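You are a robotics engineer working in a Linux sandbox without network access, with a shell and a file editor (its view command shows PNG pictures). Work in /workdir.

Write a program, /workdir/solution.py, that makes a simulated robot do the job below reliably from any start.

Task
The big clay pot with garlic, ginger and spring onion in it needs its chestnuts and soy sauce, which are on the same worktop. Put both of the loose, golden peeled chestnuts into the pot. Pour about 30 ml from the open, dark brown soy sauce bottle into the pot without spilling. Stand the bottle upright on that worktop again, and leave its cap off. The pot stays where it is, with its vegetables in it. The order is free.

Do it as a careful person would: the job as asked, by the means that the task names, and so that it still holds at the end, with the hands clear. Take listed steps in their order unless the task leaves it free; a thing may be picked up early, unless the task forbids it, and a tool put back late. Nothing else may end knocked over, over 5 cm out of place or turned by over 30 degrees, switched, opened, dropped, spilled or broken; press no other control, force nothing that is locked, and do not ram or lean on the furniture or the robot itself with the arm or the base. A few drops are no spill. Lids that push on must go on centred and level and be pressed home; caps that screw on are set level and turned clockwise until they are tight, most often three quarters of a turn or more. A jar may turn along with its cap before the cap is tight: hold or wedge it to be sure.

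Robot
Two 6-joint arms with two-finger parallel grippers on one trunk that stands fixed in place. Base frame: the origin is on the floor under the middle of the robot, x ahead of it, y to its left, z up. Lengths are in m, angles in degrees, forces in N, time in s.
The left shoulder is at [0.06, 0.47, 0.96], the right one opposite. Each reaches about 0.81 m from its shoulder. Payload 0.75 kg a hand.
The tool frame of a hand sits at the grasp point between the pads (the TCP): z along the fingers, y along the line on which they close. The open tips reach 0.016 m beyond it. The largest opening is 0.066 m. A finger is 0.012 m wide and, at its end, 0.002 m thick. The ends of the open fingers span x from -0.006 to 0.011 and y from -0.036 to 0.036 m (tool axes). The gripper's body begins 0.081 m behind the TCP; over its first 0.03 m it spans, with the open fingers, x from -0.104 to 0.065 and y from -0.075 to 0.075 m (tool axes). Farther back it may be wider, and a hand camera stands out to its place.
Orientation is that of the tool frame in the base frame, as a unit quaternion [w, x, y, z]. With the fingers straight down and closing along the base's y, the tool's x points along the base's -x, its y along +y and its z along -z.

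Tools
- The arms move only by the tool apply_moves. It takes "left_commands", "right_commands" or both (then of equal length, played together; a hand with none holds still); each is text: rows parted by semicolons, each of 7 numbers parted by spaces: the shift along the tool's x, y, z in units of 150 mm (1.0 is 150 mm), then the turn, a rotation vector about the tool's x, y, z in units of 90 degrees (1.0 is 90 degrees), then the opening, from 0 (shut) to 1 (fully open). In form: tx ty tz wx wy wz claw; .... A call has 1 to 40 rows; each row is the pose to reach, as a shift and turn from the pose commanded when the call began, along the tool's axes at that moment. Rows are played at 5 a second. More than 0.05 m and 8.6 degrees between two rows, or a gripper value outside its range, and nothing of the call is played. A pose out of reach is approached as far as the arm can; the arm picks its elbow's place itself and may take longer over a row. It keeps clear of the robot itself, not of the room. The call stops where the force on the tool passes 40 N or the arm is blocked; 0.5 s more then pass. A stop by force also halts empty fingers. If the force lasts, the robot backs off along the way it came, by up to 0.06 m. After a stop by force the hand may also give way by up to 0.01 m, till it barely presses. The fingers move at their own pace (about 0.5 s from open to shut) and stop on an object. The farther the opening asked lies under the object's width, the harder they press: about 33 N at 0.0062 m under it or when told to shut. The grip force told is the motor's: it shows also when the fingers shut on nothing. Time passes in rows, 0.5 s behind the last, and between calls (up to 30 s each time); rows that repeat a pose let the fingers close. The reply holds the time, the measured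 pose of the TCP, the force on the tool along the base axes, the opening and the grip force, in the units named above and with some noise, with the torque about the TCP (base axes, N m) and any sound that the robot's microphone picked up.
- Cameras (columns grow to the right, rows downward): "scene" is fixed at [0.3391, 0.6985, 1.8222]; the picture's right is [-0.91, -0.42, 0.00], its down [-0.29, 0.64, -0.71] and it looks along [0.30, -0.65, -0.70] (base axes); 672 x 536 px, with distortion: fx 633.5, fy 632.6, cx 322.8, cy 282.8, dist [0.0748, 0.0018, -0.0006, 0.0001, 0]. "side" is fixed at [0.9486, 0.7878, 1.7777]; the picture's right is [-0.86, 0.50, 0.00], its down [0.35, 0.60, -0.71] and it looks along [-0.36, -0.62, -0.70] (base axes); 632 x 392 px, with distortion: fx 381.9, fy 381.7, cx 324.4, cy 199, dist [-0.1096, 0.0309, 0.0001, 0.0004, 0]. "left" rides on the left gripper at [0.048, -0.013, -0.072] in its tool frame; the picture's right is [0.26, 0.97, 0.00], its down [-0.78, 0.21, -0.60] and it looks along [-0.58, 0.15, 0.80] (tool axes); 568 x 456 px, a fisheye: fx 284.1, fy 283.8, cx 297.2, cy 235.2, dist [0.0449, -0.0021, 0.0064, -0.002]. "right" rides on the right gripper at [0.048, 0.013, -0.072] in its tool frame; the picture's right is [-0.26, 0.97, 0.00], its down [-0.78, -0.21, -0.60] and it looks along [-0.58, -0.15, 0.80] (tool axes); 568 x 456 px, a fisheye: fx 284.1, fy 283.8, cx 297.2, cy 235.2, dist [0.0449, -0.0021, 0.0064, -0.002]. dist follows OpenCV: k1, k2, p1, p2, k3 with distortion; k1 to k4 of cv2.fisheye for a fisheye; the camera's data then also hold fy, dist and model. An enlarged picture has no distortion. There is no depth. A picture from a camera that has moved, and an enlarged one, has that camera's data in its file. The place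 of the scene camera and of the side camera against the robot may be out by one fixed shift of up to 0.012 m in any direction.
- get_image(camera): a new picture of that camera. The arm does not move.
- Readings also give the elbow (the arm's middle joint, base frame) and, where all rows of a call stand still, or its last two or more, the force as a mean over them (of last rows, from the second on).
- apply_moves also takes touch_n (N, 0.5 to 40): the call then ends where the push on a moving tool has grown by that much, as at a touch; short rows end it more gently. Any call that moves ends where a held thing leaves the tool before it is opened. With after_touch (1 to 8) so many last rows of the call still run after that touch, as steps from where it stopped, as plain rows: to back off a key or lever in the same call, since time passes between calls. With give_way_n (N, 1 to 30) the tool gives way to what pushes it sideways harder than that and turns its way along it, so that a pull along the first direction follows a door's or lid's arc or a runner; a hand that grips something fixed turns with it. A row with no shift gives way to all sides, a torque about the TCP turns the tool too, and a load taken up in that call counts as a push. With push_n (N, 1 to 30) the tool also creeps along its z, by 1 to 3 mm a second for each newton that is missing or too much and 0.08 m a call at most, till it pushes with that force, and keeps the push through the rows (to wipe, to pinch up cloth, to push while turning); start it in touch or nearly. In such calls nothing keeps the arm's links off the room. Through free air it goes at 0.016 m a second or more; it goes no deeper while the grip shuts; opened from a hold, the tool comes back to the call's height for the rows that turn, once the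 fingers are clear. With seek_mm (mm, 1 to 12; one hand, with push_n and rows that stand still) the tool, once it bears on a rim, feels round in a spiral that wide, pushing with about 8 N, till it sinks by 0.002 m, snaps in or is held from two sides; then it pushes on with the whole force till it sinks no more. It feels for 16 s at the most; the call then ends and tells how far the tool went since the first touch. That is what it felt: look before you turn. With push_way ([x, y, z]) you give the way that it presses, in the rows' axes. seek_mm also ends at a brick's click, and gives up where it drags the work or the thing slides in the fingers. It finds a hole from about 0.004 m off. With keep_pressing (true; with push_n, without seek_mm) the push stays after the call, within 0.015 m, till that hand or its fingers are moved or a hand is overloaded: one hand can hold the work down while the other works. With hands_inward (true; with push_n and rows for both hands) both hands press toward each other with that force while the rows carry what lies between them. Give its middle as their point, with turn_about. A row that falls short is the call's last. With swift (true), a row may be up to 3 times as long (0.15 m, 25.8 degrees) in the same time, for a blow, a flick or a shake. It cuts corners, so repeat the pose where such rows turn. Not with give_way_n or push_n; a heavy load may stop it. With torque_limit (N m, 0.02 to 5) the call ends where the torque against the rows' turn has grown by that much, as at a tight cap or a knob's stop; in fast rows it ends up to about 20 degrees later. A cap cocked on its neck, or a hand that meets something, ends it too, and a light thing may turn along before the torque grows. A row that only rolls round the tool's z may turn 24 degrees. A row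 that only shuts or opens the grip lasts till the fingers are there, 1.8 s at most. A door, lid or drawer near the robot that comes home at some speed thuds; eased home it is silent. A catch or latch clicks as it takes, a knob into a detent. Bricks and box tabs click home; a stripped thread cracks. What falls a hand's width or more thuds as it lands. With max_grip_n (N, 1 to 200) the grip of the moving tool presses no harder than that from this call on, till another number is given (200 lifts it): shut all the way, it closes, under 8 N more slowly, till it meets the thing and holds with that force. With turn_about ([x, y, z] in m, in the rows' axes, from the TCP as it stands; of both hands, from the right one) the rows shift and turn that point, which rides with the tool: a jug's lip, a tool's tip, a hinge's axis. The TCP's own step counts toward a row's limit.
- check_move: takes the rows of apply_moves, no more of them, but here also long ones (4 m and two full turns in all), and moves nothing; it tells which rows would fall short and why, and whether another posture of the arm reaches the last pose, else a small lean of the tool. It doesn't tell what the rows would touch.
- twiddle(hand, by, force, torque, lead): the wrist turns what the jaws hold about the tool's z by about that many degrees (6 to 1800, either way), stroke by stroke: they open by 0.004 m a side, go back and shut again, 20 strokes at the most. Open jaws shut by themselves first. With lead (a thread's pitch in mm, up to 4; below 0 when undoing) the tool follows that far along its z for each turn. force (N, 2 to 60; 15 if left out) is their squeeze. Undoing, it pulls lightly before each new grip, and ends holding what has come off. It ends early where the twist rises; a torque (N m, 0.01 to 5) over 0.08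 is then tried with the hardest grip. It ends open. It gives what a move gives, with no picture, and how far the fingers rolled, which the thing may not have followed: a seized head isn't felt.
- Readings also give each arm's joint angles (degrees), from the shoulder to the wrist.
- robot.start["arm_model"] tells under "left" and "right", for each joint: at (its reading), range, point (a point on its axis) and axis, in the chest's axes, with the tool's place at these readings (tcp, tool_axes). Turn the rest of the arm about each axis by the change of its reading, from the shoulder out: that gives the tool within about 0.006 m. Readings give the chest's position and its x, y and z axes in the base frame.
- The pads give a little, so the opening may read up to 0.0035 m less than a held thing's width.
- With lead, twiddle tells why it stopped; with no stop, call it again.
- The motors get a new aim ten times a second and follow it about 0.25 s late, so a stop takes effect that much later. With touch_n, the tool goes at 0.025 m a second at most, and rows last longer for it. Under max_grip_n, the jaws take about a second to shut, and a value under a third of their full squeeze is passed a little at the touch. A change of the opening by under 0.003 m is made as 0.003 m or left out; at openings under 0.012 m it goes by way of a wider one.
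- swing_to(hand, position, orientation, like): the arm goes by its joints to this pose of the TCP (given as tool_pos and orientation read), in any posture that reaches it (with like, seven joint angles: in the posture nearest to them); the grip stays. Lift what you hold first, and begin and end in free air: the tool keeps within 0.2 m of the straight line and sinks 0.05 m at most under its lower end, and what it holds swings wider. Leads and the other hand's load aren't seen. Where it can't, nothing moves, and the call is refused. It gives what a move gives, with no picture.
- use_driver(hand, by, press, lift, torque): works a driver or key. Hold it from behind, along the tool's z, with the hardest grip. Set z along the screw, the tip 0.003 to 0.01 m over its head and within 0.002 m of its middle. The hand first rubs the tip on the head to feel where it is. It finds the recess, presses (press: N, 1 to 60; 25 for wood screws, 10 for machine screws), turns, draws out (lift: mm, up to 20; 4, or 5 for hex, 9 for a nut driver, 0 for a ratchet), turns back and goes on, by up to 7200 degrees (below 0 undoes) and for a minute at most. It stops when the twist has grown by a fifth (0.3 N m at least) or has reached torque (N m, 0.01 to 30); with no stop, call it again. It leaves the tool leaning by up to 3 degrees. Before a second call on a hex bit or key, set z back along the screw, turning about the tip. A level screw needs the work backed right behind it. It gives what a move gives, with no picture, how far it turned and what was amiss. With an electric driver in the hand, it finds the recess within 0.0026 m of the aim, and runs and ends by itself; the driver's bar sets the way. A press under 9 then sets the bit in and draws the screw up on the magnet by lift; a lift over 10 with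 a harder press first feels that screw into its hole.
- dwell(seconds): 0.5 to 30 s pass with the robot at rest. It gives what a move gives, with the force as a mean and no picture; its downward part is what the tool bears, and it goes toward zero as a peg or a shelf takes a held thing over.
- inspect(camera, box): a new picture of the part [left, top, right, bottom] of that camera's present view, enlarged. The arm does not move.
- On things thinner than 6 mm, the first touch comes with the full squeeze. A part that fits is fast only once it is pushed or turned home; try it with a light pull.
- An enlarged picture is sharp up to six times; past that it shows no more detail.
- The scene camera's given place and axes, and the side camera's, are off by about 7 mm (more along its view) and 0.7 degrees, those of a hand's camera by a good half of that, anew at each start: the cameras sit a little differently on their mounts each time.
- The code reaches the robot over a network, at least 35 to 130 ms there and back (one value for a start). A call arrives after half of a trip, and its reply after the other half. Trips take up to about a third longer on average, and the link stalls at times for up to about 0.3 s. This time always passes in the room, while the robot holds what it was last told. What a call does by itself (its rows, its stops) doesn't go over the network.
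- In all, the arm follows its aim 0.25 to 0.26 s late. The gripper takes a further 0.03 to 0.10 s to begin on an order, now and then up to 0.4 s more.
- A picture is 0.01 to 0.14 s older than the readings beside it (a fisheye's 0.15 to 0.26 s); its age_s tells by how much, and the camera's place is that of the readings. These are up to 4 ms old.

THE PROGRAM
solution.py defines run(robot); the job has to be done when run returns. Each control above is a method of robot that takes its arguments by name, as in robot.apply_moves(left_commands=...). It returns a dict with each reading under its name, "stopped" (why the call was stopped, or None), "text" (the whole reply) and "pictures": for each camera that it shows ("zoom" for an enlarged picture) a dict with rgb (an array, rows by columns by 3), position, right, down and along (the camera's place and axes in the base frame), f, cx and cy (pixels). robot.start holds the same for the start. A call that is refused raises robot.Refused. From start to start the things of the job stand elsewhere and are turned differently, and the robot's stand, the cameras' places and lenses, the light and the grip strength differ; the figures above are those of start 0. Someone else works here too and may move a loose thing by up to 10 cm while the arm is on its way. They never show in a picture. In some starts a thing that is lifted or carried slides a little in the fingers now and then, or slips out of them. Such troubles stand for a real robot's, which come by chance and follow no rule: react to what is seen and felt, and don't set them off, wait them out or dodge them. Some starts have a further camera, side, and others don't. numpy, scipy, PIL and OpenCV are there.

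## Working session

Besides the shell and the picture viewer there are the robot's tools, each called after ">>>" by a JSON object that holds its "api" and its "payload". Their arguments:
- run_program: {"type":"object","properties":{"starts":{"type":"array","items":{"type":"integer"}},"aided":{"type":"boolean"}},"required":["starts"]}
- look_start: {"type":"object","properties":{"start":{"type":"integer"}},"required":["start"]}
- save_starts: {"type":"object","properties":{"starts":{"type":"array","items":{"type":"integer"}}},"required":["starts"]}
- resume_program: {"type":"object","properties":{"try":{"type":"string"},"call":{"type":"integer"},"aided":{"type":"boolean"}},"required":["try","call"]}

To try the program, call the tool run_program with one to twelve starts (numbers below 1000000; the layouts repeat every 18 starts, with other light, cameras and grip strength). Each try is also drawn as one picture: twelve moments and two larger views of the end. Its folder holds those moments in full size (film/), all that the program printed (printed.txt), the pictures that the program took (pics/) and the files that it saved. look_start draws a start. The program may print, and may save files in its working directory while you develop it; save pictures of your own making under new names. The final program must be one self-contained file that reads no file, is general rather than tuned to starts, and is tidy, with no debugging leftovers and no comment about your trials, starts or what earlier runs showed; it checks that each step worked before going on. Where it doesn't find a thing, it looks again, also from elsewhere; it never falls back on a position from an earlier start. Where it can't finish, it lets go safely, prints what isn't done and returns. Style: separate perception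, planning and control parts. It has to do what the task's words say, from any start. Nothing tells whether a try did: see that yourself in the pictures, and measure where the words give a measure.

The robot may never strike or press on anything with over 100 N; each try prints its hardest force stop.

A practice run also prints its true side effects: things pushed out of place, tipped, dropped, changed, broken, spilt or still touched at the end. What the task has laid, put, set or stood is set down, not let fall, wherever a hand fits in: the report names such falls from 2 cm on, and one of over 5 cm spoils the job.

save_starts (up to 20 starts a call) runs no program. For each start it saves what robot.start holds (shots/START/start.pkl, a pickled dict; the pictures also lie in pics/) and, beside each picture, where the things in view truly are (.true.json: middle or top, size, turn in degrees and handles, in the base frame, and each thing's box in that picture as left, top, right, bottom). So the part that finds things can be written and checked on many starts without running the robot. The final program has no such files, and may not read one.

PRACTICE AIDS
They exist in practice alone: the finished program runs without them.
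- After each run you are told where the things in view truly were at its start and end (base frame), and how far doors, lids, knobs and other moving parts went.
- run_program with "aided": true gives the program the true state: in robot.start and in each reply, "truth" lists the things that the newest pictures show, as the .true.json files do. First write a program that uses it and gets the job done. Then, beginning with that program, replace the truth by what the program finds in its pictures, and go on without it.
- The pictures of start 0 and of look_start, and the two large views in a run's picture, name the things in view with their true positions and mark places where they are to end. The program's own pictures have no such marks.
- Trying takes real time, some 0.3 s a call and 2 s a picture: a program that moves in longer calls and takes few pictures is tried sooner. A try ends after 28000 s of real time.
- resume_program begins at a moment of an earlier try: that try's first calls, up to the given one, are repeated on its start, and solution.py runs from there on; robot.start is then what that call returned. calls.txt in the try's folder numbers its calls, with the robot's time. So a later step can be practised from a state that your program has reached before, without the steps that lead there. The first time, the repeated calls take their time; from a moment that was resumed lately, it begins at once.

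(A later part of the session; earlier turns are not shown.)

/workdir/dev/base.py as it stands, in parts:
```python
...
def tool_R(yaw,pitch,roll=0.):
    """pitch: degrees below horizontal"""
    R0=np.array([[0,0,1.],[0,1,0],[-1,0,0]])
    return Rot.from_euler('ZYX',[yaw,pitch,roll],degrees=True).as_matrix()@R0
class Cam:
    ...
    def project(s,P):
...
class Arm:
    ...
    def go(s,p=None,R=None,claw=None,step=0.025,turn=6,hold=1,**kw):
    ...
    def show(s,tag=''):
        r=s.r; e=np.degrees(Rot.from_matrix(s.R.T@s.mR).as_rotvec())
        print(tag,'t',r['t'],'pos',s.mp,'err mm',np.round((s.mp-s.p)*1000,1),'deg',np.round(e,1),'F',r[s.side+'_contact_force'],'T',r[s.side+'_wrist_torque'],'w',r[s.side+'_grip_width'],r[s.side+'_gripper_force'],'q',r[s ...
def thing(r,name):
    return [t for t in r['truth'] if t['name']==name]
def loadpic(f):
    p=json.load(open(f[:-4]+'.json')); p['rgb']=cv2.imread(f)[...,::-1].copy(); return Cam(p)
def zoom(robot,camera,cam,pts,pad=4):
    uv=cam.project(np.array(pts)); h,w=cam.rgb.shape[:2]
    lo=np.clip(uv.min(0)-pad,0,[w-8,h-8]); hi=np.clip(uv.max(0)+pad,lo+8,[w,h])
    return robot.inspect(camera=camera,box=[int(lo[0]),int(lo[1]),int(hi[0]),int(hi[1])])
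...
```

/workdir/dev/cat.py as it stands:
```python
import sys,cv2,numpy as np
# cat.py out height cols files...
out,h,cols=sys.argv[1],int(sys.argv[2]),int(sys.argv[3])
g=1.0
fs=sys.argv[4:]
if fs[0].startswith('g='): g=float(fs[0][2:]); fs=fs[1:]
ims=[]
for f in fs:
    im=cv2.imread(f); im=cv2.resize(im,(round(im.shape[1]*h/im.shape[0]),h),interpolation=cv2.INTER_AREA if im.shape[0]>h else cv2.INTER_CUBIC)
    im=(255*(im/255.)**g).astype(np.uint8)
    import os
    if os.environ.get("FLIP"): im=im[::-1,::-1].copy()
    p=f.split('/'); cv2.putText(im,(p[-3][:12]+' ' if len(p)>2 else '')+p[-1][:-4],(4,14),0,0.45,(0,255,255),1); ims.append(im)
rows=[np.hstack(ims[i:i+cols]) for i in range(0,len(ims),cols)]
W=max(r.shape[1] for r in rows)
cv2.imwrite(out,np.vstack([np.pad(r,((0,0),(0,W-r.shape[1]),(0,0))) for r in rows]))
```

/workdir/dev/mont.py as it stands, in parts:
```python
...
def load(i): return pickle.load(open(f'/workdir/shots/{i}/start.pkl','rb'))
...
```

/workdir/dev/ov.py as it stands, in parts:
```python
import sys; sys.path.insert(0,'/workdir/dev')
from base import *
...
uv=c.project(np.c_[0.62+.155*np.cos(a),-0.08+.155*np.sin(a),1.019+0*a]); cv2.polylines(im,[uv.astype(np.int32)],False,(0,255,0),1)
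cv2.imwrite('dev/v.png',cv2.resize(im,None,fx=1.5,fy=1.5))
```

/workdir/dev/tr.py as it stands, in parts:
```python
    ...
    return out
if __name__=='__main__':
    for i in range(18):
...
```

```bash
cd /workdir; cat > dev/x1.py <<'E'
def run(robot):
    s=robot.start
    sc=Cam(s['pictures']['scene'])
    A=Arm(robot,'left')
    p=np.array([0.6,0.3,1.25])
    A.go([0.45,0.35,1.3],tool_R(-17,40),step=0.04,turn=8)
    A.go(p,tool_R(-17,-5),step=0.04,turn=8)
    v=p-np.array([0.1,0,0])-sc.pos; v/=np.linalg.norm(v)
    z=np.array([1,0.1,0.]); z-=v*(z@v); z/=np.linalg.norm(z)
    for k,(y,claw) in enumerate(((v,0.5),(np.cross(z,v),0.5),(np.cross(z,v),1))):
        R=np.stack([np.cross(y,z),y,z],1)
        A.go(p,R,claw=claw,hold=3,turn=8); A.show()
        r=zoom(robot,'scene',sc,[p+R@[x,yy,zz] for x in(-.12,.09) for yy in(-.09,.09) for zz in(.03,-.25)])
    A.go(p,tool_R(-17,-5),step=0.04,turn=8)
    A.go([0.35,0.45,1.2],tool_R(-4,80),step=0.04,turn=8)
    pot=np.array(thing(s,'clay pot')[0]['centre'])
    for c in ('scene','side'):
        zoom(robot,c,Cam(s['pictures'][c]),[pot+[x,y,zz] for x in(-.14,.14) for y in (-.14,.14) for zz in(-.05,.05)])
    for pitch,p in ((80,[0.48,0.08,1.17]),(35,[0.44,0.12,1.04])):
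        A.go(p,tool_R(-43,pitch),step=0.04,turn=8); A.show()
        r=robot.get_image(camera='left')
E
cat dev/base.py dev/x1.py > solution.py
```

```text
(no output)
```

>>> {"api": "run_program", "payload": {"starts": [0], "aided": true}}

```text
start 0: the program ran to its end; ended at 23 s after 16 calls; force stops 0; side effects: none; picture: runs/005_start0/film.png
truly, at the start (base frame, m): peeled chestnut middle [0.569, 0.232, 0.921], turned 56.0 degrees; clay pot middle [0.62, -0.08, 0.965], turned 180.0 degrees; peeled chestnut middle [0.637, 0.15, 0.921], turned 43.0 degrees; soy sauce bottle middle [0.661, -0.32, 1.004], turned -67.0 degrees; sink unit worktop top [0.808, -0.067, 0.91], turned -90.0 degrees; front left burner knob middle [0.413, -0.504, 0.866], turned to 0.0 degrees (shut 0.0, open 270.0); rear left burner knob middle [0.413, -0.621, 0.866], turned to 0.0 degrees (shut 0.0, open 270.0); medium burner cap middle [0.598, -0.528, 0.918], turned -180.0 degrees; oven dial middle [0.413, -0.758, 0.866], turned to 0.0 degrees (shut 0.0, open 270.0)
truly, at the end (base frame, m): peeled chestnut middle [0.569, 0.232, 0.921], turned 56.0 degrees; clay pot middle [0.62, -0.08, 0.965], turned 180.0 degrees; peeled chestnut middle [0.637, 0.15, 0.921], turned 43.0 degrees; soy sauce bottle middle [0.661, -0.32, 1.004], turned -67.0 degrees; sink unit worktop top [0.808, -0.067, 0.91], turned -90.0 degrees; front left burner knob middle [0.413, -0.504, 0.866], turned to 0.0 degrees (shut 0.0, open 270.0); rear left burner knob middle [0.413, -0.621, 0.866], turned to 0.0 degrees (shut 0.0, open 270.0); medium burner cap middle [0.598, -0.528, 0.918], turned -180.0 degrees; ginger slice middle [0.607, 0.009, 0.935], turned 169.0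 degrees; spring onion piece middle [0.607, -0.01, 0.931], turned 5.0 degrees; spring onion piece middle [0.616, -0.021, 0.925], turned -131.0 degrees; garlic clove middle [0.676, -0.026, 0.931], turned -9.0 degrees; garlic clove middle [0.576, -0.024, 0.926], turned 111.0 degrees; spring onion piece middle [0.626, -0.038, 0.924], turned 52.0 degrees; spring onion piece middle [0.615, -0.038, 0.924], turned 55.0 degrees; spring onion piece middle [0.624, -0.056, 0.928], turned 46.0 degrees
truly, parts that move: front left burner knob turns from 0 (shut) to 270 (open) degrees: 0 at the start, 0 to 0 on the way, 0 at the end; rear left burner knob turns from 0 (shut) to 270 (open) degrees: 0 at the start, 0 to 0 on the way, 0 at the end; oven dial turns from 0 (shut) to 270 (open) degrees: 0 at the start, 0 to 0 on the way, 0 at the end; tap spout turns from 0 (shut) to 60 (open) degrees: 0 at the start, 0 to 0 on the way, 0 at the end
 t 9.1 pos [0.6006 0.3005 1.248 ] err mm [ 0.6  0.5 -2. ] deg [-0.3  0.   0.7] F [-11.6, 9.3, -4.5] T [0.13, 0.06, -0.32] w 0.0331 0.1 q [31.1, 8.9, 0.0, 86.0, 73.7, -44.1, 50.6]
 t 12.9 pos [0.6007 0.2994 1.2476] err mm [ 0.7 -0.6 -2.4] deg [-0.2  0.4  0.3] F [-11.6, 7.5, -5.2] T [-0.03, -0.06, 0.09] w 0.0331 0.1 q [31.2, 9.0, 0.0, 85.8, 74.3, -44.0, -39.4]
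 t 14.7 pos [0.6007 0.2992 1.2483] err mm [ 0.7 -0.8 -1.7] deg [-0.   0.3  0.3] F [-8.7, 4.6, -0.6] T [-0.06, 0.1, -0.01] w 0.0659 0.0 q [31.1, 9.0, 0.0, 85.7, 74.0, -44.0, -39.4]
 t 21.1 pos [0.55   0.0617 1.3525] err mm [ 70.  -18.3 182.5] deg [-35.2 -71.    6. ] F [-10.4, 14.8, -10.1] T [-0.01, -0.23, -0.04] w 0.0659 0.1 q [48.1, 32.8, 0.0, 20.8, 140.0, -45.8, -175.0]
 t 22.7 pos [0.6047 0.058  1.3203] err mm [164.7 -62.  280.3] deg [-25.  -47.8  22.9] F [-1.8, -0.5, 2.7] T [-0.19, 0.01, 0.3] w 0.0659 0.1 q [39.8, 30.3, 0.0, 45.7, 70.2, -9.7, -99.8]
```

```bash
cd /workdir; ls runs/005_start0/pics | grep png | tr '\n' ' '; cat > dev/t.py <<'E'
import sys,glob; sys.path.insert(0,'/workdir/dev')
from base import *
s=pickle.load(open('shots/0/start.pkl','rb')); sc=Cam(s['pictures']['scene'])
fs=sorted(glob.glob('runs/005_start0/pics/*zoom.png'))
p=np.array([0.6,0.3,1.25]); v=p-np.array([0.1,0,0])-sc.pos; v/=np.linalg.norm(v)
z=np.array([1,0.1,0.]); z-=v*(z@v); z/=np.linalg.norm(z)
out=[]
for f,y,ax in zip(fs,(v,np.cross(z,v),np.cross(z,v)),(0,1,1)):
    c=loadpic(f); R=np.stack([np.cross(y,z),y,z],1)
    zz,xx=np.meshgrid(np.arange(-0.26,0.04,0.0005),np.arange(-0.13,0.11,0.0005))
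    uv=c.project(p+zz[...,None]*R[:,2]+xx[...,None]*R[:,ax]).astype(np.float32)
    im=cv2.remap(c.rgb[...,::-1],uv[...,0],uv[...,1],cv2.INTER_LINEAR); im=(255*(im/255.)**0.6).astype(np.uint8)
    for k in np.arange(-0.26,0.04,0.02):
        u=int(round((k+.26)/.0005)); cv2.line(im,(u,0),(u,8),(0,255,0)); cv2.putText(im,'%d'%round(k*100),(u-8,20),0,.35,(0,255,0))
        for j in np.arange(-0.12,0.11,0.02): cv2.circle(im,(u,int(round((j+.13)/.0005))),1,(0,255,0))
    for j in np.arange(-0.12,0.11,0.02): cv2.putText(im,'%d'%round(j*100),(2,int(round((j+.13)/.0005))),0,.35,(0,255,0))
    out.append(im)
cv2.imwrite('dev/v.png',np.hstack(out))
E
python3 dev/t.py; python3 dev/cat.py dev/v2.png 536 2 $(ls runs/005_start0/pics/*zoom.png | tail -2)
```

```text
000_left.png 000_right.png 000_scene.png 000_side.png 005_zoom.png 007_zoom.png 010_zoom.png 013_zoom.png 014_zoom.png 017_left.png 019_left.png 
```

View /workdir/dev/v.png

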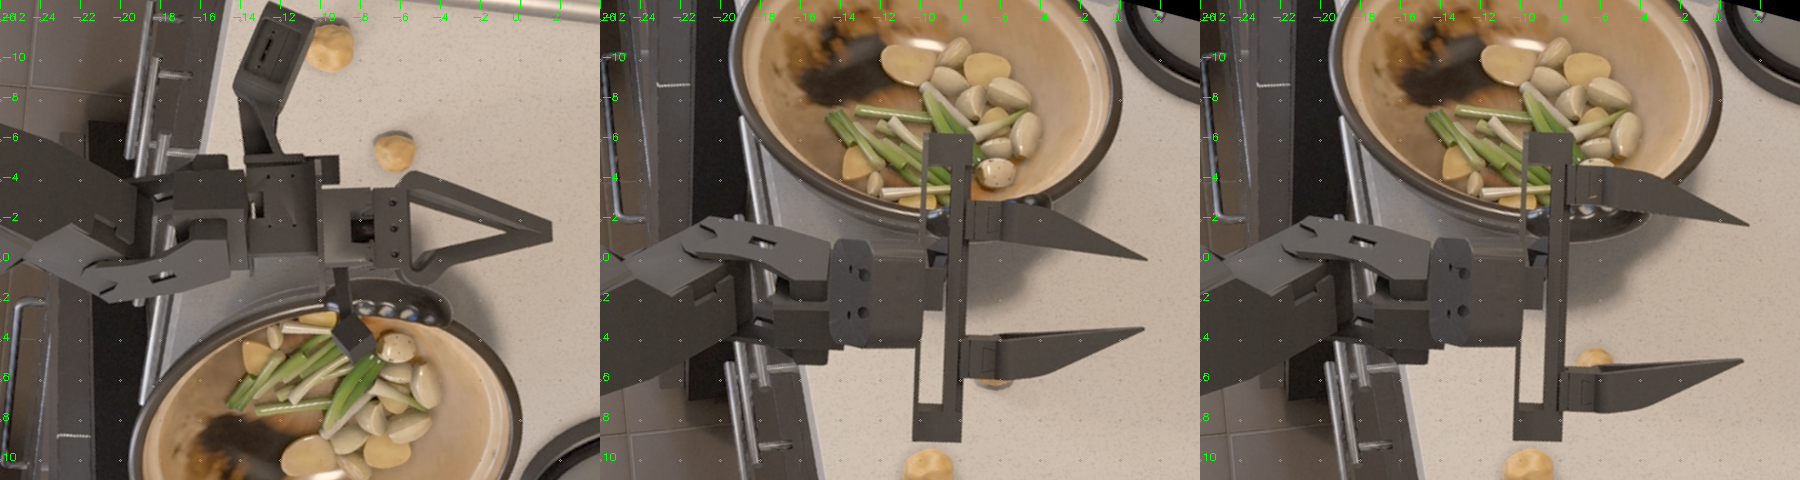

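View /workdir/dev/v2.png

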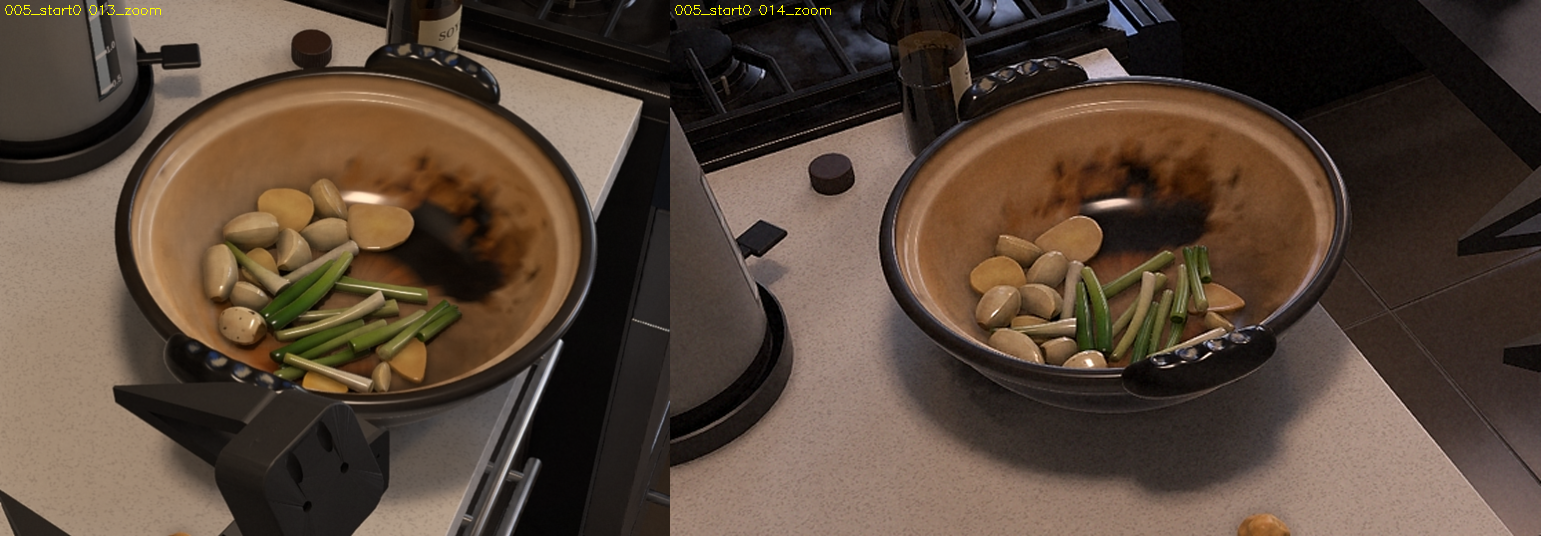

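```bash
cd /workdir; cat > dev/prof.py <<'E'
import sys,glob; sys.path.insert(0,'/workdir/dev')
from base import *
from scipy.optimize import least_squares
from scipy.ndimage import map_coordinates, gaussian_filter
# shape parameters (mm)
names=['z_sh','r_sh2','z_sh2','z_neck','r_neck','z_l0','z_l1','z_l2','z_ring','r_ring','z_b']
S0=np.array([112,25.5,124,158,12.5,28,88,100,171,15.5,2.])
def model(S,base,axis,C,label=True):
    S=S/1000; z_sh,r2,z2,zn,rn,l0,l1,l2,zr,rr,zb=S
    d=C-base; h=d@axis; e1=d-h*axis; D=np.linalg.norm(e1); e1/=D; e2=np.cross(axis,e1)
    prof=np.array([[.027,.004],[.027,z_sh],[r2,z2],[rn,zn],[rn,.186]])
    P=[];T=[]
    for (ra,za),(rb,zb_),n in zip(prof[:-1],prof[1:],(40,5,16,12)):
        t=(np.arange(n)+.5)/n; r=ra+(rb-ra)*t; z=za+(zb_-za)*t; s=(rb-ra)/(zb_-za)
        c=np.clip((r+s*(h-z))/D,-1,1)
        for sg in (-1,1):
            u=c[:,None]*e1+sg*np.sqrt(1-c*c)[:,None]*e2
            P.append(base+r[:,None]*u+z[:,None]*axis); T.append(u*s+axis)
    def arc(r,z,a0,a1,n):
        a=np.radians(np.linspace(a0,a1,n))[:,None]
        P.append(base+r*(np.cos(a)*e1+np.sin(a)*e2)+z*axis); T.append(-np.sin(a)*e1+np.cos(a)*e2)
    arc(.0265,0.001,-70,70,24)
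    for z in (l0,l1,l2): arc(.0273,z,-50,50,14)
    arc(rn,.188,-60,60,8); arc(rn,.188,120,240,8)
    return np.vstack(P),np.vstack(T)
def pose(x,b): 
    a=np.array([x[3],x[4],1.]); a/=np.linalg.norm(a); return b+x[:3]-a*0.094,a
def feats(c,s):
    L=np.log(c.rgb.astype(np.float32)+8); 
    return [gaussian_filter(L[...,k],s,order=(0,1)) for k in range(3)],[gaussian_filter(L[...,k],s,order=(1,0)) for k in range(3)]
def search(c,F,P,T,sig):
    uv=c.project(P); t=c.project(P+T*1e-4)-uv; t/=np.linalg.norm(t,axis=1,keepdims=True); n=np.c_[-t[:,1],t[:,0]]
    o=np.arange(-int(3*sig)-1,int(3*sig)+1.5,0.5); q=uv[:,None]+n[:,None]*o[None,:,None]
    g=0;gt=0
    for gx,gy in zip(*F):
        a=map_coordinates(gx,[q[...,1],q[...,0]],order=1); b=map_coordinates(gy,[q[...,1],q[...,0]],order=1)
        g=g+(a*n[:,:1]+b*n[:,1:])**2; gt=gt+(a*t[:,:1]+b*t[:,1:])**2
    e=np.maximum(g-3*gt,0); e=e/(e+0.08**2)
    w=e**2*np.exp(-o**2/2/sig**2); W=w.sum(1)
    return uv+n*((w*o).sum(1)/(W+1e-9))[:,None],n,np.sqrt(W/(W+1))
def fit(views,S,sigs,shape):
    for sig in sigs:
        obs=[]
        for v in views:
            for c,F in v['cams']:
                P,T=model(S,*pose(v['x'],v['b']),c.pos); obs.append(search(c,F,P,T,sig*c.K[0,0]/1000))
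        def res(p):
            SS=p[-len(S):] if shape else S; out=[(SS-S0)*0.1];i=0
            for k,v in enumerate(views):
                for c,F in v['cams']:
                    P,T=model(SS,*pose(p[5*k:5*k+5],v['b']),c.pos); q,n,w=obs[i]; i+=1
                    out.append(((c.project(P)-q)*n).sum(1)*w*1000/c.K[0,0])
            return np.concatenate(out)
        p0=np.concatenate([v['x'] for v in views]+([S] if shape else []))
        p=least_squares(res,p0,x_scale=[1e-3,1e-3,1e-3,1e-2,1e-2]*len(views)+([1]*len(S) if shape else []),loss='cauchy',f_scale=max(sig/2,1),max_nfev=4).x
        for k,v in enumerate(views): v['x']=p[5*k:5*k+5]
        if shape: S=p[-len(S):]
    return S
def score(c,F,P,T):
    uv=c.project(P); t=c.project(P+T*1e-4)-uv; t/=np.linalg.norm(t,axis=1,keepdims=True); n=np.c_[-t[:,1],t[:,0]]
    g=0;gt=0
    for gx,gy in zip(*F):
        a=map_coordinates(gx,uv.T[::-1],order=1); b=map_coordinates(gy,uv.T[::-1],order=1)
        g=g+(a*n[:,0]+b*n[:,1])**2; gt=gt+(a*t[:,0]+b*t[:,1])**2
    e=np.maximum(g-3*gt,0); return (e/(e+0.04**2)).sum()
if __name__=='__main__':
    views=[]
    for run,b in (('003_start0',[.661,-.32,1.004]),('003_start4',[.559,-.244,1.004])):
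        fs=sorted(glob.glob(f'runs/{run}/pics/*.png'))[4:]
        for k in range(0,12,3):
            cs=[loadpic(f) for f in fs[k:k+3]]; b=np.array(b); F=feats(cs[0],1.5)
            g=np.arange(-.024,.025,.003)
            best=max(((score(cs[0],F,*model(S0,*pose(np.array([dx,dy,dz,0,0]),b),cs[0].pos)),dx,dy,dz) for dx in (-.012,0,.012) for dy in g for dz in g))
            v={'b':b,'x':np.array([*best[1:],0,0]),'cams':[(cs[0],F)]}
            fit([v],S0,[12,10,8,6],False)
            v['cams']=[(c,feats(c,1.5)) for c in cs[1:]]
            fit([v],S0,[8,6,4],False); views.append(v)
    S=fit(views,S0,[8,8,6,6,4,4,3,2,2],True); print(dict(zip(names,S.round(1))))
    out=[]
    for v in views:
        print((v['x'][:3]*1000).round(1),np.degrees(v['x'][3:]).round(1))
        base,a=pose(v['x'],v['b']); C=v['cams'][0][0].pos; e1=C-base; e1-=a*(e1@a); e1/=np.linalg.norm(e1); e2=np.cross(a,e1)
        xx,zz=np.meshgrid(np.arange(-.036,.036,.00025),np.arange(.205,-.03,-.00025)); Q=base+xx[...,None]*e2+zz[...,None]*a
        im=np.zeros(xx.shape+(3,),np.uint8)
        for c,F in v['cams']:
            rgb=(255*(c.rgb[...,::-1]/255.)**.6).astype(np.uint8)
            for u in c.project(model(S,base,a,C)[0]): cv2.circle(rgb,(int(round(u[0])),int(round(u[1]))),1,(0,255,0))
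            uv=c.project(Q).astype(np.float32); w=cv2.remap(rgb,uv[...,0],uv[...,1],cv2.INTER_LINEAR); im[w.sum(2)>im.sum(2)*.9]=w[w.sum(2)>im.sum(2)*.9]
        for z in range(0,200,10): y=int((205-z)*4); cv2.line(im,(0,y),(8,y),(0,255,255)); cv2.putText(im,str(z),(8,y+4),0,.35,(0,255,255))
        out.append(im)
    cv2.imwrite('dev/v.png',np.hstack(out[:3]+out[4:7]))
    pickle.dump([(v['b'],v['x']) for v in views],open('dev/prof.pkl','wb'))
E
time python3 dev/prof.py
```

```text
{'z_sh': np.float64(110.6), 'r_sh2': np.float64(25.6), 'z_sh2': np.float64(116.3), 'z_neck': np.float64(153.3), 'r_neck': np.float64(12.8), 'z_l0': np.float64(28.9), 'z_l1': np.float64(87.4), 'z_l2': np.float64(98.6), 'z_ring': np.float64(171.0), 'r_ring': np.float64(15.5), 'z_b': np.float64(2.0)}
[ 1.1 -9.7  1.5] [-0.9  1.3]
[-0.8 -3.7  2.3] [-1.2  1. ]
[-2.   0.9  1.9] [-1.1  0.5]
[-3.4  3.7  1.6] [-0.8  0.2]
[16.3 -4.9  3.9] [-2.5  1. ]
[8.6 4.4 6.3] [-2.7 -0. ]
[ 3.1 12.1  8.2] [-2.3 -0.8]
[  2.1 -21.6 -16. ] [-6.5 -4.2]
real	1m5.176s
user	1m4.360s
sys	0m4.470s
```

View /workdir/dev/v.png

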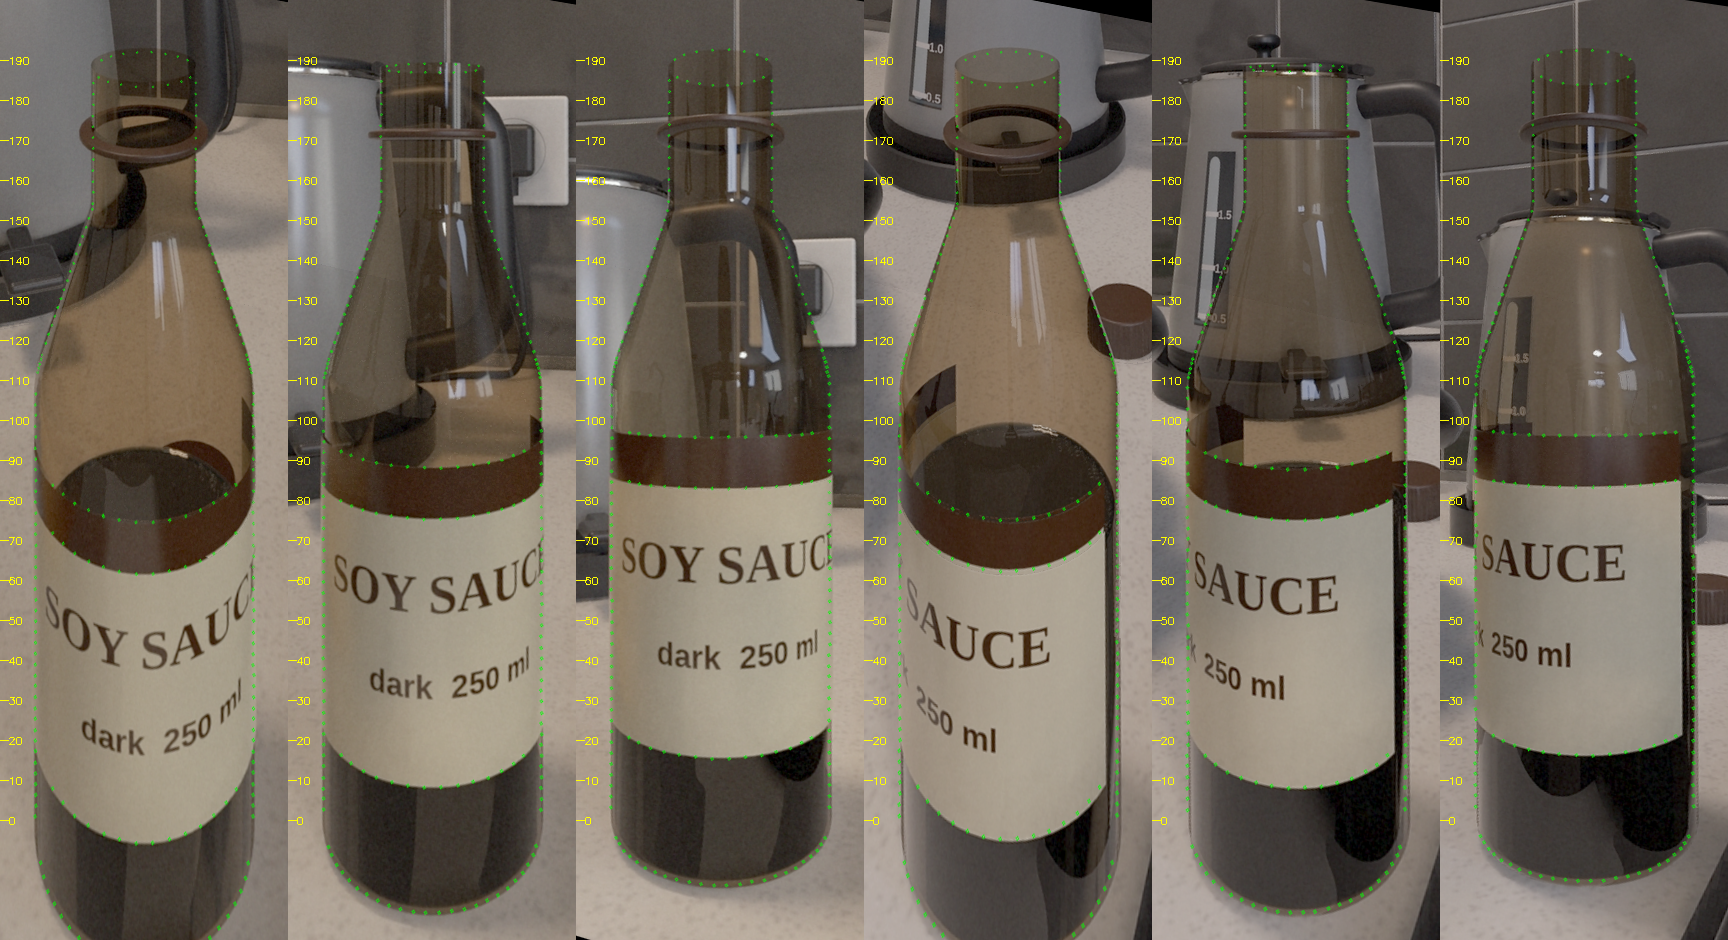

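```bash
cd /workdir; cat > dev/bfit.py <<'E'
UP=np.array([0,0,1.])
def unit(v): return v/np.linalg.norm(v,axis=-1,keepdims=True)
PROF=np.array([[.027,.004],[.027,.108],[.0256,.1163],[.0129,.1533],[.0129,.186]])
def bottle_outline(base,axis,C):
    d=C-base; h=d@axis; e1=d-h*axis; D=np.linalg.norm(e1); e1/=D; e2=np.cross(axis,e1)
    P=[];T=[]
    for (ra,za),(rb,zb),n in zip(PROF[:-1],PROF[1:],(36,3,16,12)):
        t=(np.arange(n)+.5)/n; r=ra+(rb-ra)*t; z=za+(zb-za)*t; s=(rb-ra)/(zb-za)
        c=np.clip((r+s*(h-z))/D,-1,1)
        for sg in (-1,1):
            u=c[:,None]*e1+sg*np.sqrt(1-c*c)[:,None]*e2
            P.append(base+r[:,None]*u+z[:,None]*axis); T.append(u*s+axis)
    def arc(r,z,a0,a1,n):
        a=np.radians(np.linspace(a0,a1,n))[:,None]
        P.append(base+r*(np.cos(a)*e1+np.sin(a)*e2)+z*axis); T.append(-np.sin(a)*e1+np.cos(a)*e2)
    arc(.0265,0.001,-70,70,24)
    for z in (.0289,.0874,.0986): arc(.0273,z,-50,50,12)
    arc(.0129,.188,-60,60,6); arc(.0129,.188,120,240,6)
    return np.vstack(P),np.vstack(T)
def sample(img,uv):
    uv=np.asarray(uv,np.float32); sh=uv.shape[:-1]; q=uv.reshape(-1,2); n=len(q); w=1024
    q=np.pad(q,((0,-n%w),(0,0))).reshape(-1,w,2)
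    o=cv2.remap(img,q,None,cv2.INTER_LINEAR,borderMode=cv2.BORDER_CONSTANT)
    return o.reshape((-1,)+img.shape[2:])[:n].reshape(sh+img.shape[2:])
class Edges:
    def __init__(s,cam,blur=1.2,level=0.05):
        s.cam=cam; s.level=level
        L=cv2.GaussianBlur(np.log(cam.rgb.astype(np.float32)+10),(0,0),blur)
        gx=cv2.Sobel(L,-1,1,0,ksize=1)/2; gy=cv2.Sobel(L,-1,0,1,ksize=1)/2
        s.J=np.dstack([(gx*gx).sum(2),(gx*gy).sum(2),(gy*gy).sum(2)])
    def normals(s,P,T):
        uv=s.cam.project(P); t=unit(s.cam.project(P+T*1e-4)-uv); return uv,np.stack([-t[...,1],t[...,0]],-1)
    def strength(s,uv,n):
        J=sample(s.J,uv); g=J[...,0]*n[...,0]**2+2*J[...,1]*n[...,0]*n[...,1]+J[...,2]*n[...,1]**2
        e=np.maximum(g-4*(J[...,0]+J[...,2]-g),0); return e/(e+s.level**2),e
    def nearest(s,P,T,sig):
        uv,n=s.normals(P,T); o=np.arange(-int(2.5*sig)-2,int(2.5*sig)+2.5,0.5)
        st,e=s.strength(uv[:,None]+n[:,None]*o[None,:,None],n[:,None])
        peak=np.zeros_like(st); peak[:,1:-1]=(e[:,1:-1]>=e[:,2:])&(e[:,1:-1]>e[:,:-2])
        w=st*peak*np.exp(-o**2/2/sig**2); W=w.sum(1)
        return uv+n*((w*o).sum(1)/(W+1e-9))[:,None],n,W/(W+0.3)
def fit_bottle(E,base,axis,sigs=(6,5,4,3,2,1.5,1),lean=0.1):
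    a0=axis.copy(); e1=unit(np.cross(a0,[.3,.8,.1])); e2=np.cross(a0,e1); mid=base+a0*.09
    def pose(x):
        a=unit(a0+x[3]*e1+x[4]*e2); return mid+x[:3]-a*.09,a
    x=np.zeros(5)
    for sig in sigs:
        for it in range(2):
            P,T=bottle_outline(*pose(x),E.cam.pos); q,n,w=E.nearest(P,T,sig); uv=E.cam.project(P)
            J=np.stack([((E.cam.project(bottle_outline(*pose(x+d),E.cam.pos)[0])-uv)*n).sum(1)/1e-4 for d in np.eye(5)*1e-4],1)
            r=((q-uv)*n).sum(1); w=w/(1+(r/sig)**2)/sig**2
            pr=np.diag(1/np.array([.02,.02,.02,lean,lean])**2)
            x=x+np.linalg.solve(J.T@(J*w[:,None])+pr,J.T@(w*r)-pr@x)
    base,axis=pose(x); return base,axis,E.strength(*E.normals(*bottle_outline(base,axis,E.cam.pos)))[0].mean()
def search_bottle(E,base,axis,span,step,depth=(0,),keep=3):
    v=unit(base+axis*.09-E.cam.pos); a=unit(np.cross(v,axis)); b=np.cross(a,v)
    P,T=bottle_outline(base,axis,E.cam.pos); g=np.arange(-span,span+1e-9,step)
    D=np.array([i*a+j*b+k*v for i in g for j in g for k in depth])
    sc=E.strength(*E.normals(P[None]+D[:,None],T[None]))[0].mean(1)
    out=[]
    for _ in range(keep):
        k=sc.argmax(); out.append(fit_bottle(E,base+D[k],axis,(4,3,2,1.5,1))); sc[np.linalg.norm(D-D[k],axis=1)<0.012]=0
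    return max(out,key=lambda o:o[2])
def settle(A,p,R,n=3,tol=0.002):
    r=A.go(p+A.bias,R)
    for k in range(n):
        e=p-A.mp; w=Rot.from_matrix(R@A.mR.T).as_rotvec()
        if np.linalg.norm(e)<tol: break
        r=A.go(A.p+e*0.9,Rot.from_rotvec(w*0.8).as_matrix()@A.R)
    A.bias=(A.p-p)*0.0
    return r
def grip_R(axis,yaw,pitch):
    Q=Rot.align_vectors([axis],[UP])[0].as_matrix(); return Q@tool_R(yaw,pitch)
E
cat > dev/x1.py <<'E'
def grab(robot,A,b):
    yaw=np.degrees(np.arctan2(b[1]+0.47,b[0]-0.06))
    f=tool_R(yaw,0)[:,2]; base=b-UP*.094; axis=UP.copy(); A.bias=np.zeros(3)
    A.go(b-f*0.13+UP*0.14,tool_R(yaw,65),step=0.04,turn=8)
    cam=Cam(robot.get_image(camera='right')['pictures']['right'])
    base,axis,q=search_bottle(Edges(cam),base,axis,0.03,0.002,(-.015,0,.015)); print('fit',base.round(4),axis.round(3),q)
    level_pic(robot,cam,base,axis)
    A.go(b-f*0.13+UP*0.04,tool_R(yaw,35),step=0.03,turn=8)
    for pitch,back in ((15,0.075),(15,0.045),(15,-0.005)):
        R=grip_R(axis,yaw,pitch); fw=grip_R(axis,yaw,0)[:,2]
        settle(A,base+axis*0.078-fw*back,R); A.show('app')
        cam=Cam(robot.get_image(camera='right')['pictures']['right'])
        if back>0: base,axis,q=search_bottle(Edges(cam),base,axis,0.012,0.0015,(-.008,0,.008))
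        else: base,axis,q=fit_bottle(Edges(cam),base,axis)
        print('fit',base.round(4),axis.round(3),q,'tool',(A.mR.T@(base+axis*.078-A.mp)*1000).round(1))
    A.go(claw=0,hold=3); A.show('shut')
    return yaw,base,axis
def level_pic(robot,cam,base,axis):
    s=unit(np.cross(axis,base-cam.pos))
    return zoom(robot,'right',cam,[base+axis*z+s*y for z in (-.02,.2) for y in (-.035,.035)])
def run(robot):
    s=robot.start
    b=np.array(thing(s,'soy sauce bottle')[0]['centre']); pot=np.array(thing(s,'clay pot')[0]['centre'])
    A=Arm(robot,'right')
    yaw,base,axis=grab(robot,A,b)
    p0,R0=A.p.copy(),A.R.copy()
    A.go(A.p+UP*0.14,step=0.015); A.show('lift')
    r=robot.get_image(camera='right'); print(thing(r,'soy sauce bottle'))
    y2=28
    p=np.array([pot[0],pot[1],1.105])-tool_R(y2,0)[:,1]*0.12-tool_R(y2,0)[:,2]*0.03
    A.go(p+UP*0.04,tool_R(y2,15),step=0.015); A.show('over')
    sc=Cam(s['pictures']['scene'])
    for roll in (-50,-70,-76,-78,-80,-81,-82,-83,-84,-85,-86):
        A.go(p,tool_R(y2,15,roll),turn=5 if roll>-75 else 1,hold=2); A.show('roll %d'%roll)
        r=robot.get_image(camera='right')
        r=zoom(robot,'scene',sc,[p+[x,y,z] for x in(-.1,.06) for y in (-.06,.14) for z in(-.15,.02)]); print(thing(r,'soy sauce bottle'))
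    A.go(p,tool_R(y2,15,-60),turn=8); robot.get_image(camera='right')
    A.go(p+UP*0.04,tool_R(y2,15,0),turn=8); robot.get_image(camera='right')
    A.go(p0+UP*0.14,R0,step=0.015)
    A.go(p0+UP*0.02,step=0.015); A.show('down'); A.go(p0,step=0.005); A.show('down')
    A.go(claw=1,hold=3); f=tool_R(yaw,0)[:,2]
    A.go(p0-f*0.08,step=0.015); A.go(b-f*0.13+UP*0.14,tool_R(yaw,65),step=0.04,turn=8)
    cam=Cam(robot.get_image(camera='right')['pictures']['right'])
    base,axis,q=search_bottle(Edges(cam),b-UP*.094,UP,0.03,0.002,(-.015,0,.015)); print('fit',base.round(4),axis.round(3),q)
    level_pic(robot,cam,base,axis)
    zoom(robot,'scene',sc,[pot+[x,y,zz] for x in(-.1,.1) for y in (-.1,.1) for zz in(-.05,.0)])
E
cat > dev/t.py <<'E'
import sys,glob,time
exec(open('dev/base.py').read()+open('dev/bfit.py').read())
for run,b in (('003_start0',[.661,-.32,.91]),('003_start4',[.559,-.244,.91])):
    for f in sorted(glob.glob(f'runs/{run}/pics/*right.png'))[1:]:
        t=time.time(); c=loadpic(f); base,a,q=search_bottle(Edges(c),np.array(b),UP,0.03,0.002,(-.015,0,.015)); print(((base+a*.094-b-UP*.094)*1000).round(1),np.degrees(a[:2]).round(1),round(q,2),round(time.time()-t,2))
E
python3 dev/t.py; cat dev/base.py dev/bfit.py dev/x1.py > solution.py
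```

```text
[ 4.1 -9.1  0.6] [-1.3  1.1] 0.7 0.81
[-0.4 -3.8  1.7] [-1.4  0.9] 0.73 0.41
[-1.6  0.8  1.5] [-1.4  0.5] 0.72 0.41
[-2.4  3.7  0.6] [-0.9  0.2] 0.72 0.38
[-2.8  5.8  1.1] [-1.2 -0.1] 0.74 0.45
[17.5 -3.3  4. ] [-2.8  1.2] 0.76 0.9
[9.6 4.4 5.6] [-2.5  0.2] 0.75 0.72
[ 2.1 12.5  8.2] [-2.9 -1.1] 0.73 0.9
[-3.8 33.  11.2] [ 1.1 -2.2] 0.67 1.6
[-9.4 28.8 11.8] [-2.4 -3.2] 0.66 0.94
```

>>> {"api": "run_program", "payload": {"starts": [0], "aided": true}}

```text
start 0: the program ran to its end; ended at 64 s after 63 calls; force stops 0; side effects: none; picture: runs/006_start0/film.png
truly, at the start (base frame, m): peeled chestnut middle [0.569, 0.232, 0.921], turned 56.0 degrees; clay pot middle [0.62, -0.08, 0.965], turned 180.0 degrees; peeled chestnut middle [0.637, 0.15, 0.921], turned 43.0 degrees; soy sauce bottle middle [0.661, -0.32, 1.004], turned -67.0 degrees; sink unit worktop top [0.808, -0.067, 0.91], turned -90.0 degrees; front left burner knob middle [0.413, -0.504, 0.866], turned to 0.0 degrees (shut 0.0, open 270.0); rear left burner knob middle [0.413, -0.621, 0.866], turned to 0.0 degrees (shut 0.0, open 270.0); medium burner cap middle [0.598, -0.528, 0.918], turned -180.0 degrees; oven dial middle [0.413, -0.758, 0.866], turned to 0.0 degrees (shut 0.0, open 270.0)
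truly, at the end (base frame, m): peeled chestnut middle [0.569, 0.232, 0.921], turned 56.0 degrees; clay pot middle [0.607, -0.056, 0.965], turned 171.0 degrees; peeled chestnut middle [0.637, 0.15, 0.921], turned 43.0 degrees; soy sauce bottle middle [0.67, -0.319, 1.004], turned -77.0 degrees; sink unit worktop top [0.808, -0.067, 0.91], turned -90.0 degrees; medium burner cap middle [0.598, -0.528, 0.918], turned -180.0 degrees; lid middle [0.75, -0.32, 0.918], turned -180.0 degrees; left burner grate middle [0.703, -0.516, 0.926], turned 180.0 degrees; garlic clove middle [0.641, -0.135, 0.932], turned 138.0 degrees; ginger slice middle [0.605, -0.123, 0.924], turned 165.0 degrees; front left burner knob middle [0.413, -0.504, 0.866], turned to 0.0 degrees (shut 0.0, open 270.0); garlic clove middle [0.639, -0.109, 0.93], turned 17.0 degrees; ginger slice middle [0.669, -0.119, 0.933], turned 155.0 degrees; spring onion piece middle [0.634, -0.082, 0.925], turned 50.0 degrees; spring onion piece middle [0.592, -0.072, 0.925], turned 4.0 degrees; garlic clove middle [0.653, -0.085, 0.93], turned 100.0 degrees
truly, parts that move: front left burner knob turns from 0 (shut) to 270 (open) degrees: 0 at the start, 0 to 0 on the way, 0 at the end; rear left burner knob turns from 0 (shut) to 270 (open) degrees: 0 at the start, 0 to 0 on the way, 0 at the end; oven dial turns from 0 (shut) to 270 (open) degrees: 0 at the start, 0 to 0 on the way, 0 at the end; kettle switch turns from 0 (shut) to 14 (open) degrees: 0 at the start, 0 to 0 on the way, 0 at the end
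5.5 pos [ 0.6504 -0.2014  1.0713] err mm [  0.6  -1.4 -33.7] deg [-1.4  0.2  0.2] F [-5.5, -4.4, 1.3] T [0.2, 0.08, 0.4] w 0.0509 32.8 q [23.0, 22.6, 0.0, 84.1, 94.0, 4.7, -176.3]
[{'name': 'soy sauce bottle', 'centre': [0.643, -0.197, 1.074], 'size': [0.054, 0.054, 0.188], 'yaw': -3.0, 'tilt': 77, 'foot_top_z': [1.02, 1.127]}]
roll -82 t 37.0 pos [ 0.6503 -0.2012  1.0702] err mm [  0.5  -1.2 -34.8] deg [-1.7  0.2  0. ] F [-8.0, -2.6, 1.6] T [-0.05, 0.01, -0.43] w 0.0509 32.8 q [23.0, 22.6, 0.0, 84.1, 90.6, 4.7, -174.1]
[{'name': 'soy sauce bottle', 'centre': [0.643, -0.197, 1.073], 'size': [0.054, 0.054, 0.188], 'yaw': 0.0, 'tilt': 78, 'foot_top_z': [1.021, 1.125]}]
roll -83 t 38.9 pos [ 0.6505 -0.201   1.0705] err mm [  0.7  -1.  -34.5] deg [-1.6  0.1 -0.1] F [-6.8, -1.3, 2.4] T [-0.17, -0.06, -0.39] w 0.0509 32.7 q [23.0, 22.7, 0.0, 84.1, 91.5, 4.8, -176.2]
[{'name': 'soy sauce bottle', 'centre': [0.643, -0.197, 1.073], 'size': [0.054, 0.054, 0.188], 'yaw': 3.0, 'tilt': 79, 'foot_top_z': [1.022, 1.123]}]
roll -84 t 40.6 pos [ 0.6508 -0.2014  1.0705] err mm [  1.   -1.4 -34.5] deg [-1.6  0.2  0.1] F [-6.2, -4.8, 0.6] T [0.23, 0.15, 0.4] w 0.0509 33.4 q [23.0, 22.7, 0.0, 84.0, 91.0, 4.8, -176.3]
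[{'name': 'soy sauce bottle', 'centre': [0.644, -0.197, 1.072], 'size': [0.054, 0.054, 0.188], 'yaw': 5.0, 'tilt': 79, 'foot_top_z': [1.023, 1.122]}]
roll -85 t 42.4 pos [ 0.6508 -0.2012  1.0703] err mm [  1.   -1.2 -34.7] deg [-1.7  0.1  0.1] F [-6.2, -4.2, 1.0] T [0.18, 0.13, 0.27] w 0.0509 33.3 q [23.0, 22.7, 0.0, 84.0, 90.0, 4.8, -176.3]
[{'name': 'soy sauce bottle', 'centre': [0.643, -0.197, 1.072], 'size': [0.054, 0.054, 0.188], 'yaw': 9.0, 'tilt': 80, 'foot_top_z': [1.024, 1.12]}]
roll -86 t 44.1 pos [ 0.6508 -0.2011  1.0703] err mm [  1.   -1.1 -34.7] deg [-1.6  0.   0.5] F [-8.4, -2.5, 1.8] T [0.05, 0.01, -0.34] w 0.0509 33.1 q [23.0, 22.7, 0.0, 83.9, 89.1, 4.8, -176.3]
[{'name': 'soy sauce bottle', 'centre': [0.643, -0.197, 1.072], 'size': [0.054, 0.054, 0.188], 'yaw': 11.0, 'tilt': 81, 'foot_top_z': [1.024, 1.119]}]
down t 54.1 pos [ 0.6662 -0.3105  0.99  ] err mm [  0.3  -1.1 -23.4] deg [-0.2  0.2 -0.3] F [2.3, 2.2, 6.1] T [-0.09, 0.65, -0.06] w 0.0509 32.7 q [14.8, 25.7, 0.0, 98.1, 1.0, -20.0, -0.9]
down t 55.8 pos [ 0.6683 -0.3097  0.9896] err mm [ 2.4 -0.3 -3.8] deg [-0.1 -2.2 -0.4] F [1.1, 0.1, 13.6] T [-0.18, 0.55, 0.05] w 0.0509 33.2 q [14.9, 26.7, 0.0, 98.4, 0.9, -23.6, -1.0]
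fit [ 0.6737 -0.3314  0.912 ] [-0.022  0.022  1.   ] 0.72315582239926
```

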